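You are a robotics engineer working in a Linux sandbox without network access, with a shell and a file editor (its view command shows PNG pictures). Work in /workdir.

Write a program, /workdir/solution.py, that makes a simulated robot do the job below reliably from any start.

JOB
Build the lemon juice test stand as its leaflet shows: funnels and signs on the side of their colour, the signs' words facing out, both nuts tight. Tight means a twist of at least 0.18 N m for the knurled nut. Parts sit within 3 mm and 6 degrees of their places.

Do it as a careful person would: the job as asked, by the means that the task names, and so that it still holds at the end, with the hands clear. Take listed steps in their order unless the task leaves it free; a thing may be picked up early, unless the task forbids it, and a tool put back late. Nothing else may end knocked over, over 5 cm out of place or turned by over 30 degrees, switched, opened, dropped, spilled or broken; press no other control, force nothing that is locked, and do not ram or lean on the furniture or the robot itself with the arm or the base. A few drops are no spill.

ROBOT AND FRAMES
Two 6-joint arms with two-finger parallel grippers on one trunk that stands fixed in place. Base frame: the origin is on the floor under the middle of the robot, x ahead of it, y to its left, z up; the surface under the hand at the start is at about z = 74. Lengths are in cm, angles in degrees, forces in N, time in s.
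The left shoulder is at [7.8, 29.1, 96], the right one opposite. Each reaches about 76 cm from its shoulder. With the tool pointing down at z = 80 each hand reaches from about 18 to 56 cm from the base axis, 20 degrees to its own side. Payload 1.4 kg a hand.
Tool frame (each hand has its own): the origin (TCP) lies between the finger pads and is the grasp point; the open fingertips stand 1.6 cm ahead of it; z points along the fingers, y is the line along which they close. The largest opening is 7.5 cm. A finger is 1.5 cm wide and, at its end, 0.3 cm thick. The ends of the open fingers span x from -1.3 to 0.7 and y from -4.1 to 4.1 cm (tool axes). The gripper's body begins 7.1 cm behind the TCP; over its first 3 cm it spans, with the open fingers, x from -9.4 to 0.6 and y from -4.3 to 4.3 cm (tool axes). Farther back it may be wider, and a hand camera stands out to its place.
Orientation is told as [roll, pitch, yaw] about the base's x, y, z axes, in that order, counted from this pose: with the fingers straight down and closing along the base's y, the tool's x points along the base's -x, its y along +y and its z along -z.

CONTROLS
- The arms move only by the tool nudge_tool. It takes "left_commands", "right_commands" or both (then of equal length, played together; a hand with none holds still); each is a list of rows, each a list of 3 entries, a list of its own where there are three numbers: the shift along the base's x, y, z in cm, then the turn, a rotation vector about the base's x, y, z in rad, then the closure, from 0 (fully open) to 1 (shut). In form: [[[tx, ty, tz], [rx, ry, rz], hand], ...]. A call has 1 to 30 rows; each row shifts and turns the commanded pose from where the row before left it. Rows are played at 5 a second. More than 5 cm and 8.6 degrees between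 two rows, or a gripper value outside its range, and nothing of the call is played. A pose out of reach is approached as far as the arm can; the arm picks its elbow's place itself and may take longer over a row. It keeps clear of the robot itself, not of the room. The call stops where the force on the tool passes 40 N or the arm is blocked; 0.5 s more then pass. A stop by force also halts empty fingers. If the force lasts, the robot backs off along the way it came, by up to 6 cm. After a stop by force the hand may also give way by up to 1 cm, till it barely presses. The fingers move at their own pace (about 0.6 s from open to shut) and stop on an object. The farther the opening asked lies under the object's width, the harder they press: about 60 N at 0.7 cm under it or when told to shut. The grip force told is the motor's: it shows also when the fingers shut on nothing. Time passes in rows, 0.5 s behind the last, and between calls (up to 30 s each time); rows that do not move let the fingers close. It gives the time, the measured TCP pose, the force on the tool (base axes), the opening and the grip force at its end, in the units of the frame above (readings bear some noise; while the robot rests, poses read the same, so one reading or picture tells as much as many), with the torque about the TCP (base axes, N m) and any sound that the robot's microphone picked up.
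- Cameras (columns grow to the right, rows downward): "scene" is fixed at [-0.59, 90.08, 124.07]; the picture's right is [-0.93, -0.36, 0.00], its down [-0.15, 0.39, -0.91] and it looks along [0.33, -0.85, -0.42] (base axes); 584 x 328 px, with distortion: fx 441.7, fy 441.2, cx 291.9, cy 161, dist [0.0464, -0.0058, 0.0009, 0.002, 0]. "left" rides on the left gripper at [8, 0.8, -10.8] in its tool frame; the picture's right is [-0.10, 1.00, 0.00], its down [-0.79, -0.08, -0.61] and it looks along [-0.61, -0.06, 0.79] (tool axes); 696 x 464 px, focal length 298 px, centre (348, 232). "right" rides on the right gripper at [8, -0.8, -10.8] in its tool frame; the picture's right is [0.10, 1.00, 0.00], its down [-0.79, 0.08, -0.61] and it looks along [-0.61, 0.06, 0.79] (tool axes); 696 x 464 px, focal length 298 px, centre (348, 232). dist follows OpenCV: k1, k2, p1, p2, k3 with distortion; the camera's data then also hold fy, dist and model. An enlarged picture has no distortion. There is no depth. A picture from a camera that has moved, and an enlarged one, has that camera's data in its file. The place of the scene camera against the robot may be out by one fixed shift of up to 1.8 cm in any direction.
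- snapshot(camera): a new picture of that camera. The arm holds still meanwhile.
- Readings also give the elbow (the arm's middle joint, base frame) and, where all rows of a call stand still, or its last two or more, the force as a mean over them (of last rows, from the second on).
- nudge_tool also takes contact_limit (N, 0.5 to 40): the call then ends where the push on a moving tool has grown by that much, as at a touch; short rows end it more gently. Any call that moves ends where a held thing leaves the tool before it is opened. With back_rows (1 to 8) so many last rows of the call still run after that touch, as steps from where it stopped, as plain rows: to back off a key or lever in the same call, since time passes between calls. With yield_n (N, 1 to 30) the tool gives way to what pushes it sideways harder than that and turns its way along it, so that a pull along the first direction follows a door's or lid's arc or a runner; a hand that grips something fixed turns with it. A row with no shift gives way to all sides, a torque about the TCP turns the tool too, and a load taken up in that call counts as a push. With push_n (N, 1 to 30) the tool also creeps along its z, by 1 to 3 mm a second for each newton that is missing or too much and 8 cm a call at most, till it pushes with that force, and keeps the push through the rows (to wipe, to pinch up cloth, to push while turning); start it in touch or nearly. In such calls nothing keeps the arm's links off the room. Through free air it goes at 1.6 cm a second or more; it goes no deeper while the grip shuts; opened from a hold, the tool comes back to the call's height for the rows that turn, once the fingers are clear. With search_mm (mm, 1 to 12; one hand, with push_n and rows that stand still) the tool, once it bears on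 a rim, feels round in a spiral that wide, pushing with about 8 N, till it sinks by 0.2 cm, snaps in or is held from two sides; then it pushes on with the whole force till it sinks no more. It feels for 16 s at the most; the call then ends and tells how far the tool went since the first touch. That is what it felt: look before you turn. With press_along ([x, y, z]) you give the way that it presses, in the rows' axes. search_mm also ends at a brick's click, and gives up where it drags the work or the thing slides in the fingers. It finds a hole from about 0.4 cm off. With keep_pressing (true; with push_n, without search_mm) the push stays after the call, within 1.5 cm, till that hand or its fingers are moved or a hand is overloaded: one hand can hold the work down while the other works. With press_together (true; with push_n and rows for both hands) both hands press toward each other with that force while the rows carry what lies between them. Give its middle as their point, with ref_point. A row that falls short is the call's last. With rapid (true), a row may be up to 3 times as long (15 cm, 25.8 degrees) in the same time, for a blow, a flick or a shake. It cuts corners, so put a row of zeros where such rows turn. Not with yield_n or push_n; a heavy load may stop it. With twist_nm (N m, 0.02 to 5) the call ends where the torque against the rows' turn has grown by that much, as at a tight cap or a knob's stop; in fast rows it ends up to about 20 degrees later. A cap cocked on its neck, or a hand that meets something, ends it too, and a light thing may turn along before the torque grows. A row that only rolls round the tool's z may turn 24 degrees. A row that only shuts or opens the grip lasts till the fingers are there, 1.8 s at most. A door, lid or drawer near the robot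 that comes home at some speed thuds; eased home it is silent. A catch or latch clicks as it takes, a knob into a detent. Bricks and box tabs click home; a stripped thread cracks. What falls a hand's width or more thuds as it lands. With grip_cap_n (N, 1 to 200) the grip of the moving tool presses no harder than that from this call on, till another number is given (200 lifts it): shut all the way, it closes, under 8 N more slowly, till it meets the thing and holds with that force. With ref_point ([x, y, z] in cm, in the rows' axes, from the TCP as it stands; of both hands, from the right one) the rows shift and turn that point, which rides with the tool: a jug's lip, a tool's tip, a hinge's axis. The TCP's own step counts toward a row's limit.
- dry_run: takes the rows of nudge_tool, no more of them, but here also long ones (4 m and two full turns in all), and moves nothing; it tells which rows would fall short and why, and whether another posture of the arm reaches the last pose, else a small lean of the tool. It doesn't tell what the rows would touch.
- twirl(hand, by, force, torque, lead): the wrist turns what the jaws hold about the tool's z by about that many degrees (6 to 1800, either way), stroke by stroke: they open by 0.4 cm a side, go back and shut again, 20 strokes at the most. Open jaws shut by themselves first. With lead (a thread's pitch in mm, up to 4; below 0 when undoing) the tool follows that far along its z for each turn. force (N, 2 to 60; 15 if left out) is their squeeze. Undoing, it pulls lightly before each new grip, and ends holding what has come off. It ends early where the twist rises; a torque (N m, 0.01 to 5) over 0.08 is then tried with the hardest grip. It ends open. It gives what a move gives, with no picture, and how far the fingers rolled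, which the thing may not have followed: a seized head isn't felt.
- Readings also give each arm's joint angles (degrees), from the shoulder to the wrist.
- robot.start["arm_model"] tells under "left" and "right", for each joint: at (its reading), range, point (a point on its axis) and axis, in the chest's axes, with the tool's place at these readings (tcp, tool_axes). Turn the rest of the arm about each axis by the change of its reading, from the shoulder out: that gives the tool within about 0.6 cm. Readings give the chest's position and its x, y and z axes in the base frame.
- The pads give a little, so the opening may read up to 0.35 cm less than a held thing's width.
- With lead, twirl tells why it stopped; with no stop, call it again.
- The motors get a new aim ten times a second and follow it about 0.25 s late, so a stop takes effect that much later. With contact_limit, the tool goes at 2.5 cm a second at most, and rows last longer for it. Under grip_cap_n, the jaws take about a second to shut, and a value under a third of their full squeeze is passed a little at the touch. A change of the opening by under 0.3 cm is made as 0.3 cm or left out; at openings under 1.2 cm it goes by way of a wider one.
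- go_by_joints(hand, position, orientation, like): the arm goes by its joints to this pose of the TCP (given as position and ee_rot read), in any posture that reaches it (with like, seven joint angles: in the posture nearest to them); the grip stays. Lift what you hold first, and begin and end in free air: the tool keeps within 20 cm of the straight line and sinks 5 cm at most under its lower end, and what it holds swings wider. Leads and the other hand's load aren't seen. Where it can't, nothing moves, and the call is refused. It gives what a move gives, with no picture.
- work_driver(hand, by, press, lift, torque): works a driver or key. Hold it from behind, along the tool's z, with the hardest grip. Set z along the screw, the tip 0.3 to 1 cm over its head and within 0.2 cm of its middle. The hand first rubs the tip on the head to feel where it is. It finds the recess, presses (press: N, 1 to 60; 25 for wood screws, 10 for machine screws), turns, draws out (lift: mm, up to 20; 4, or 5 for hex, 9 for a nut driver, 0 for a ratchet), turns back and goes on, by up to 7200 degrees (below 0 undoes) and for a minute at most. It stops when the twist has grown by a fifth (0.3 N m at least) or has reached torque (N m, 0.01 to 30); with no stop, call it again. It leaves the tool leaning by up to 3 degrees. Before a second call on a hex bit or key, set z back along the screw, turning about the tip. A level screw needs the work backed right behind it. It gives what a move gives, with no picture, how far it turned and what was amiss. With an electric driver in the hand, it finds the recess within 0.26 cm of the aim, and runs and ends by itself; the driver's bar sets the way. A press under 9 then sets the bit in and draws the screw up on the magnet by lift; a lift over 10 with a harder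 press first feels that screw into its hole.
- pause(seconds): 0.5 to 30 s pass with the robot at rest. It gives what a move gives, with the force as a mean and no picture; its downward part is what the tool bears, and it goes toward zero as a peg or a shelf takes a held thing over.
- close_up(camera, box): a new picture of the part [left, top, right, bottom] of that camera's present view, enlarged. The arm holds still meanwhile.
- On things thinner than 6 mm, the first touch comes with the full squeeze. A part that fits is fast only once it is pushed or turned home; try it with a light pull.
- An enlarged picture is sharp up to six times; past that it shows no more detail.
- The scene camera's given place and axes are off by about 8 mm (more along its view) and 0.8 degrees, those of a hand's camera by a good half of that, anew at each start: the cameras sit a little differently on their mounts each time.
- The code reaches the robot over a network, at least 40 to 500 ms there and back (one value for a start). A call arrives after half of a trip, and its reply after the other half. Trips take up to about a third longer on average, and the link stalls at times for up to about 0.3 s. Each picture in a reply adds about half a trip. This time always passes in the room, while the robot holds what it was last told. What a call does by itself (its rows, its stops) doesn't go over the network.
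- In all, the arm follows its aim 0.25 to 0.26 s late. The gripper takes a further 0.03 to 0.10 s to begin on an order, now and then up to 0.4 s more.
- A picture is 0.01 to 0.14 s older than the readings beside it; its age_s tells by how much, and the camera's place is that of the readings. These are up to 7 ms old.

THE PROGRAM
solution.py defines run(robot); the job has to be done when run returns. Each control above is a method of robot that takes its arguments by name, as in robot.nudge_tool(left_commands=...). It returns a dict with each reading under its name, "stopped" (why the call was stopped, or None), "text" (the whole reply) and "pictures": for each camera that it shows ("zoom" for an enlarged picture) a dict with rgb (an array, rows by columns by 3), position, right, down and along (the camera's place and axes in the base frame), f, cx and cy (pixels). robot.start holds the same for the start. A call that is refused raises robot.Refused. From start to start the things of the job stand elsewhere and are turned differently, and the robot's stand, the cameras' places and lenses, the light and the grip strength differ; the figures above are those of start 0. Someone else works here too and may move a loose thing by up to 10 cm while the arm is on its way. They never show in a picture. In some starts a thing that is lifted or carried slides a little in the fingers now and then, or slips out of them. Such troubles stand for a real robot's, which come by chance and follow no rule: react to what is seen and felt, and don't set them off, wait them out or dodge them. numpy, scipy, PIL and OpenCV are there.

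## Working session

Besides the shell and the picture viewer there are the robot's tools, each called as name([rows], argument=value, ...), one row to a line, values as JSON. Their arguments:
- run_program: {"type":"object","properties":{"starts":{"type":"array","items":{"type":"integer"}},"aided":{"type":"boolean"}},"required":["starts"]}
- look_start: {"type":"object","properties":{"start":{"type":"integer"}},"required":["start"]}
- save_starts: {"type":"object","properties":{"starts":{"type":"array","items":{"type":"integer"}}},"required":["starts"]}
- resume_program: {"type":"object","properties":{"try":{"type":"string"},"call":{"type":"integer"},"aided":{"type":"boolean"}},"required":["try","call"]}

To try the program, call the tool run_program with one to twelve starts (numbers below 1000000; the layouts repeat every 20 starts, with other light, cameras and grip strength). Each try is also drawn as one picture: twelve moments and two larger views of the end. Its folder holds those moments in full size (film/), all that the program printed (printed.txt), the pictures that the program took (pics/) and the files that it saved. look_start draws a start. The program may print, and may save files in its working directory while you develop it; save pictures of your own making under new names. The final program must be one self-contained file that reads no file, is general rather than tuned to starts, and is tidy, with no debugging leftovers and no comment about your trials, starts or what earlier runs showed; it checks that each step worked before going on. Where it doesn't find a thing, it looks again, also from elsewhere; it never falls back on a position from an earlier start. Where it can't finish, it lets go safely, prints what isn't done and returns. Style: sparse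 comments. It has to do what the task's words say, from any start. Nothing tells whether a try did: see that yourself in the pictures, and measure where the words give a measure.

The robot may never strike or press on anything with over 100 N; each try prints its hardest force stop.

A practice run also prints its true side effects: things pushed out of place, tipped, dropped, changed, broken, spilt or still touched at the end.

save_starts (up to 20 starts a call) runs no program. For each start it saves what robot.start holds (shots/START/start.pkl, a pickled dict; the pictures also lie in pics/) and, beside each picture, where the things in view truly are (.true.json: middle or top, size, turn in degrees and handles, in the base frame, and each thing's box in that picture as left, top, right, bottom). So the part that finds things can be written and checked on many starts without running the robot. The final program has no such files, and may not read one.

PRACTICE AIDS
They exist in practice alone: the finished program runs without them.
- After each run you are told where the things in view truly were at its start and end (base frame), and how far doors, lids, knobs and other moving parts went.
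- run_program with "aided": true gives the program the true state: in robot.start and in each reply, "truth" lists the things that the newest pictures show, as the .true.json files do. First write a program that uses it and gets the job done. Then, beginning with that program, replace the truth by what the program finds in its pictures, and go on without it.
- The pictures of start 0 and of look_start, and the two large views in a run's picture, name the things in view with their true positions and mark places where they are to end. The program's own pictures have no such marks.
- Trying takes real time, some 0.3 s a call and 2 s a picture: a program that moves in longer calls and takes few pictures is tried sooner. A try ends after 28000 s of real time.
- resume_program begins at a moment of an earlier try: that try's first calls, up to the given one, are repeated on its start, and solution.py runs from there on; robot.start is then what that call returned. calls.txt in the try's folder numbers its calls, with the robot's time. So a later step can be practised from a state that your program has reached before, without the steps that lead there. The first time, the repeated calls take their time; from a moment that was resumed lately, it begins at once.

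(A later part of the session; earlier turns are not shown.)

View /tmp/ev2_0.png

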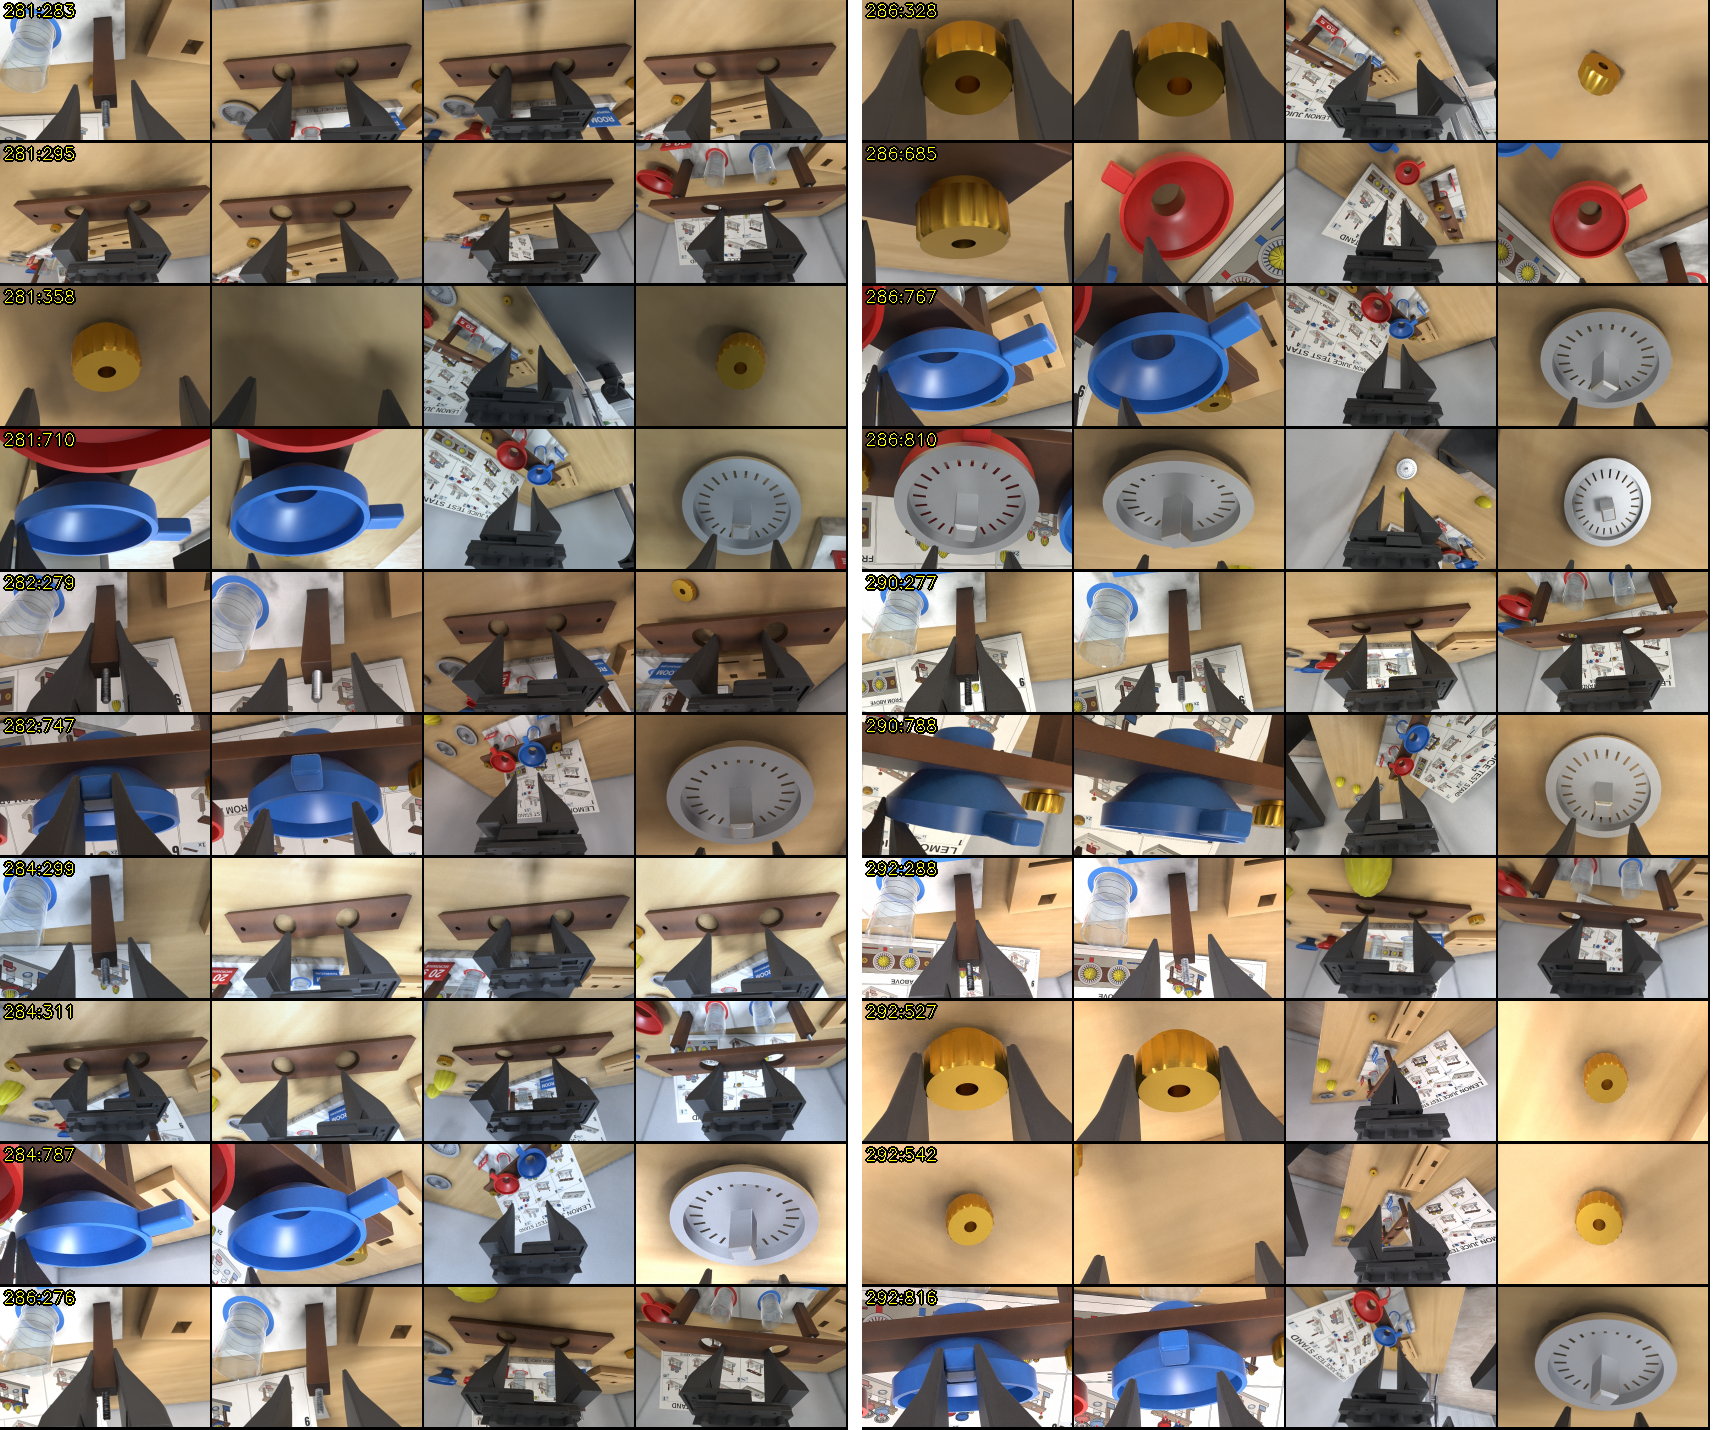

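View /tmp/ev2_1.png

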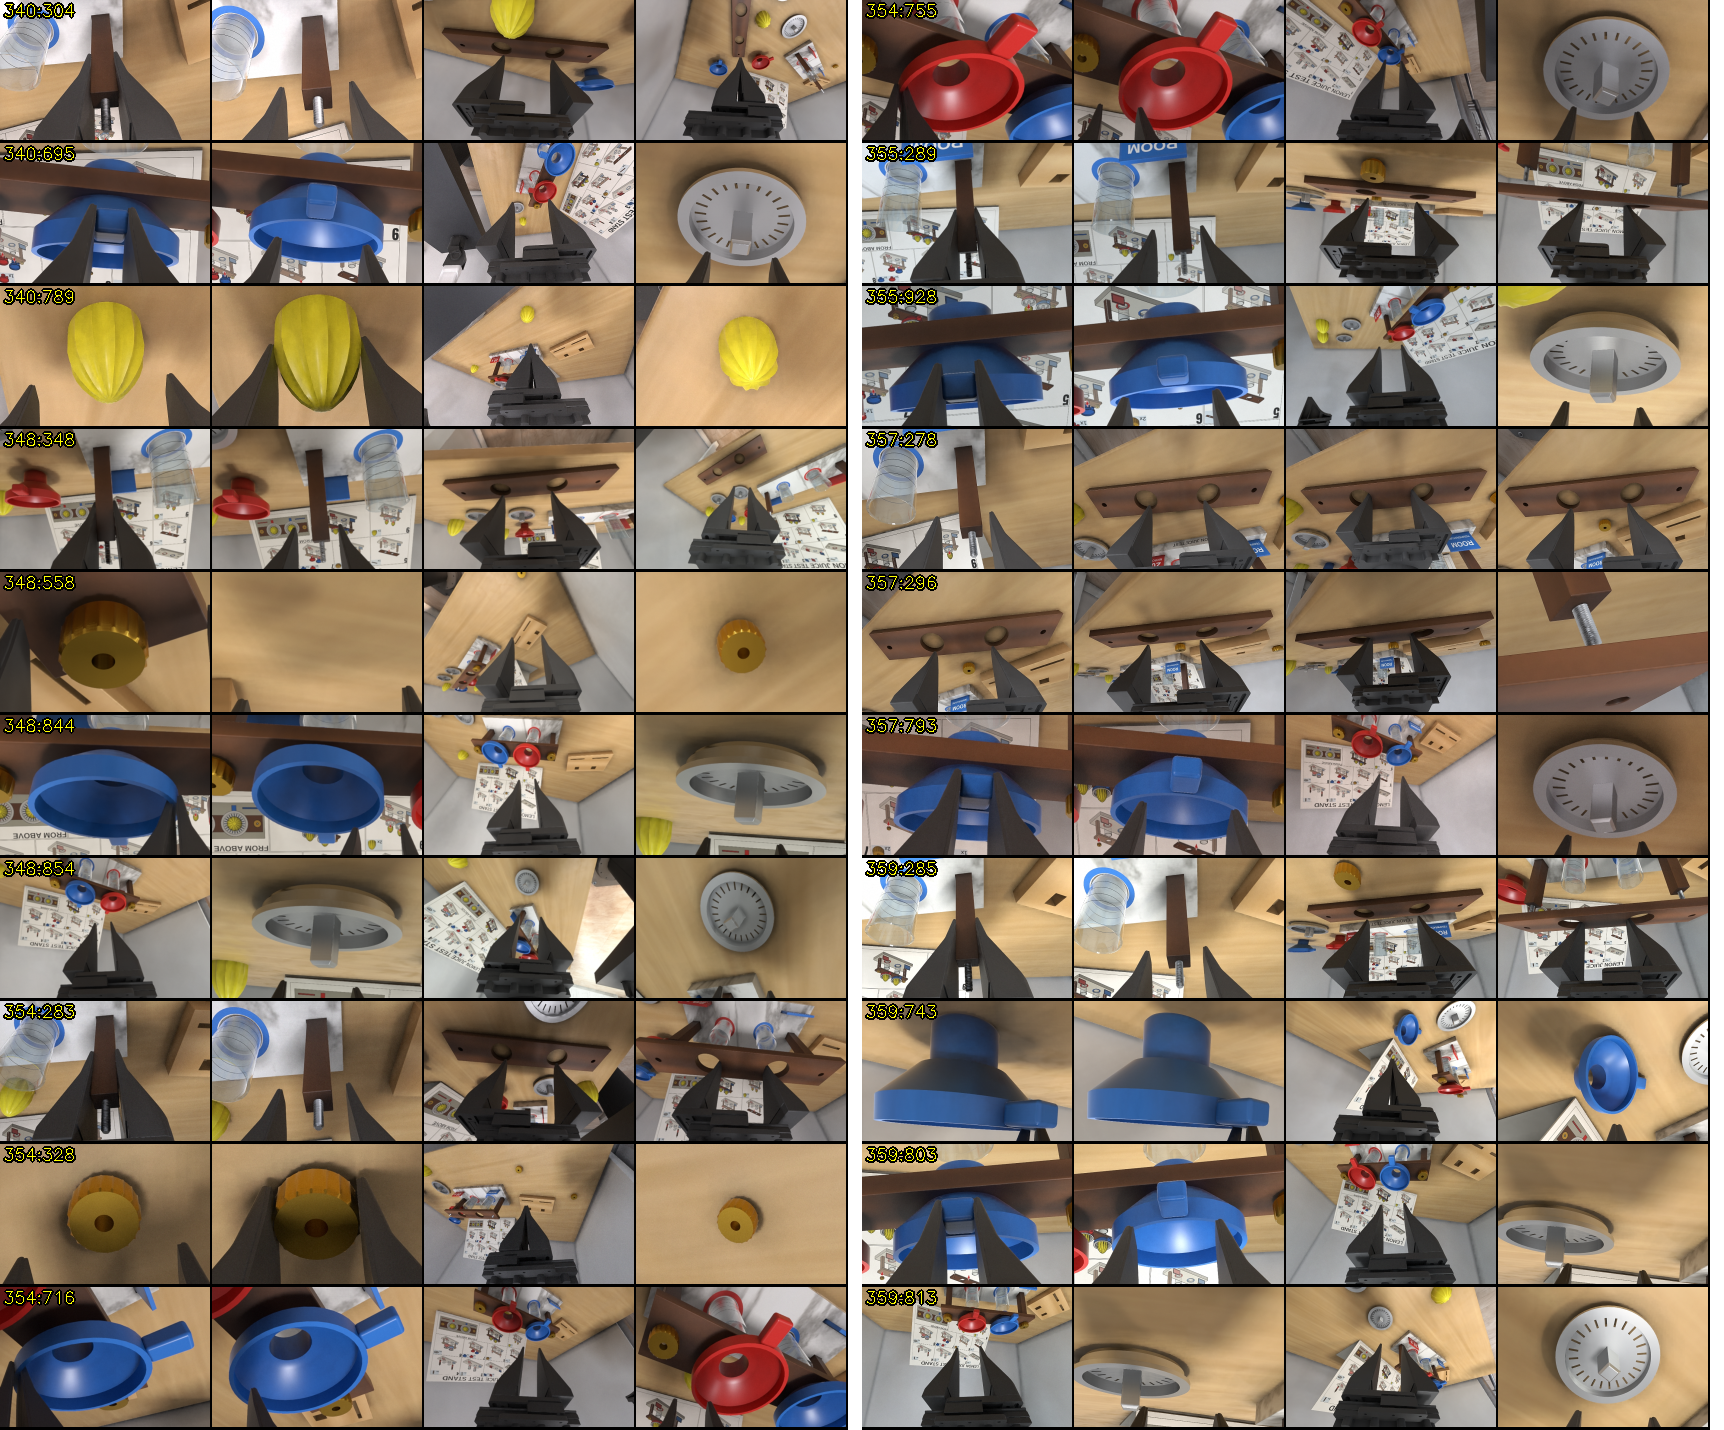

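View /tmp/ev2_2.png

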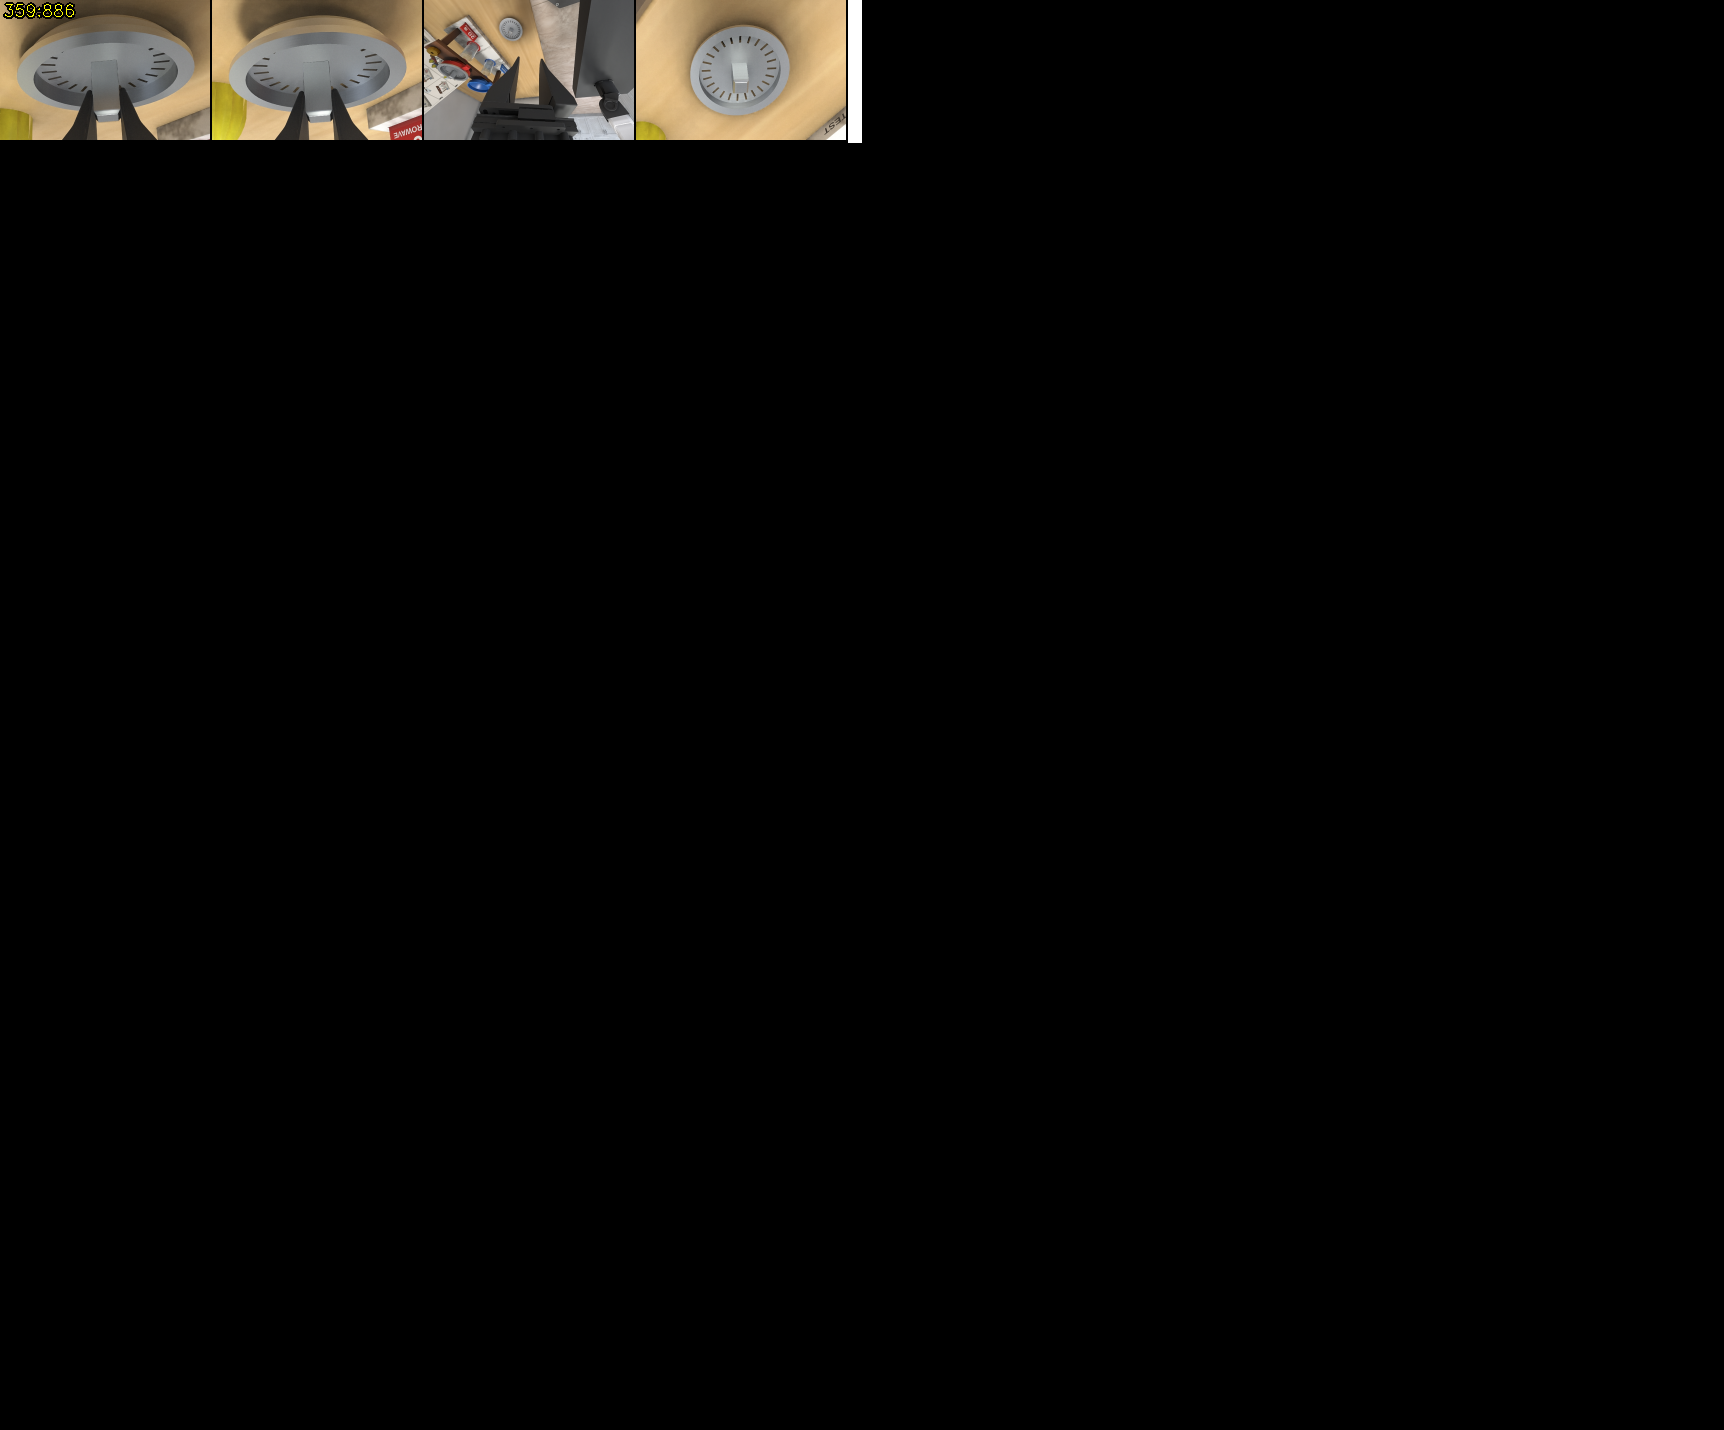

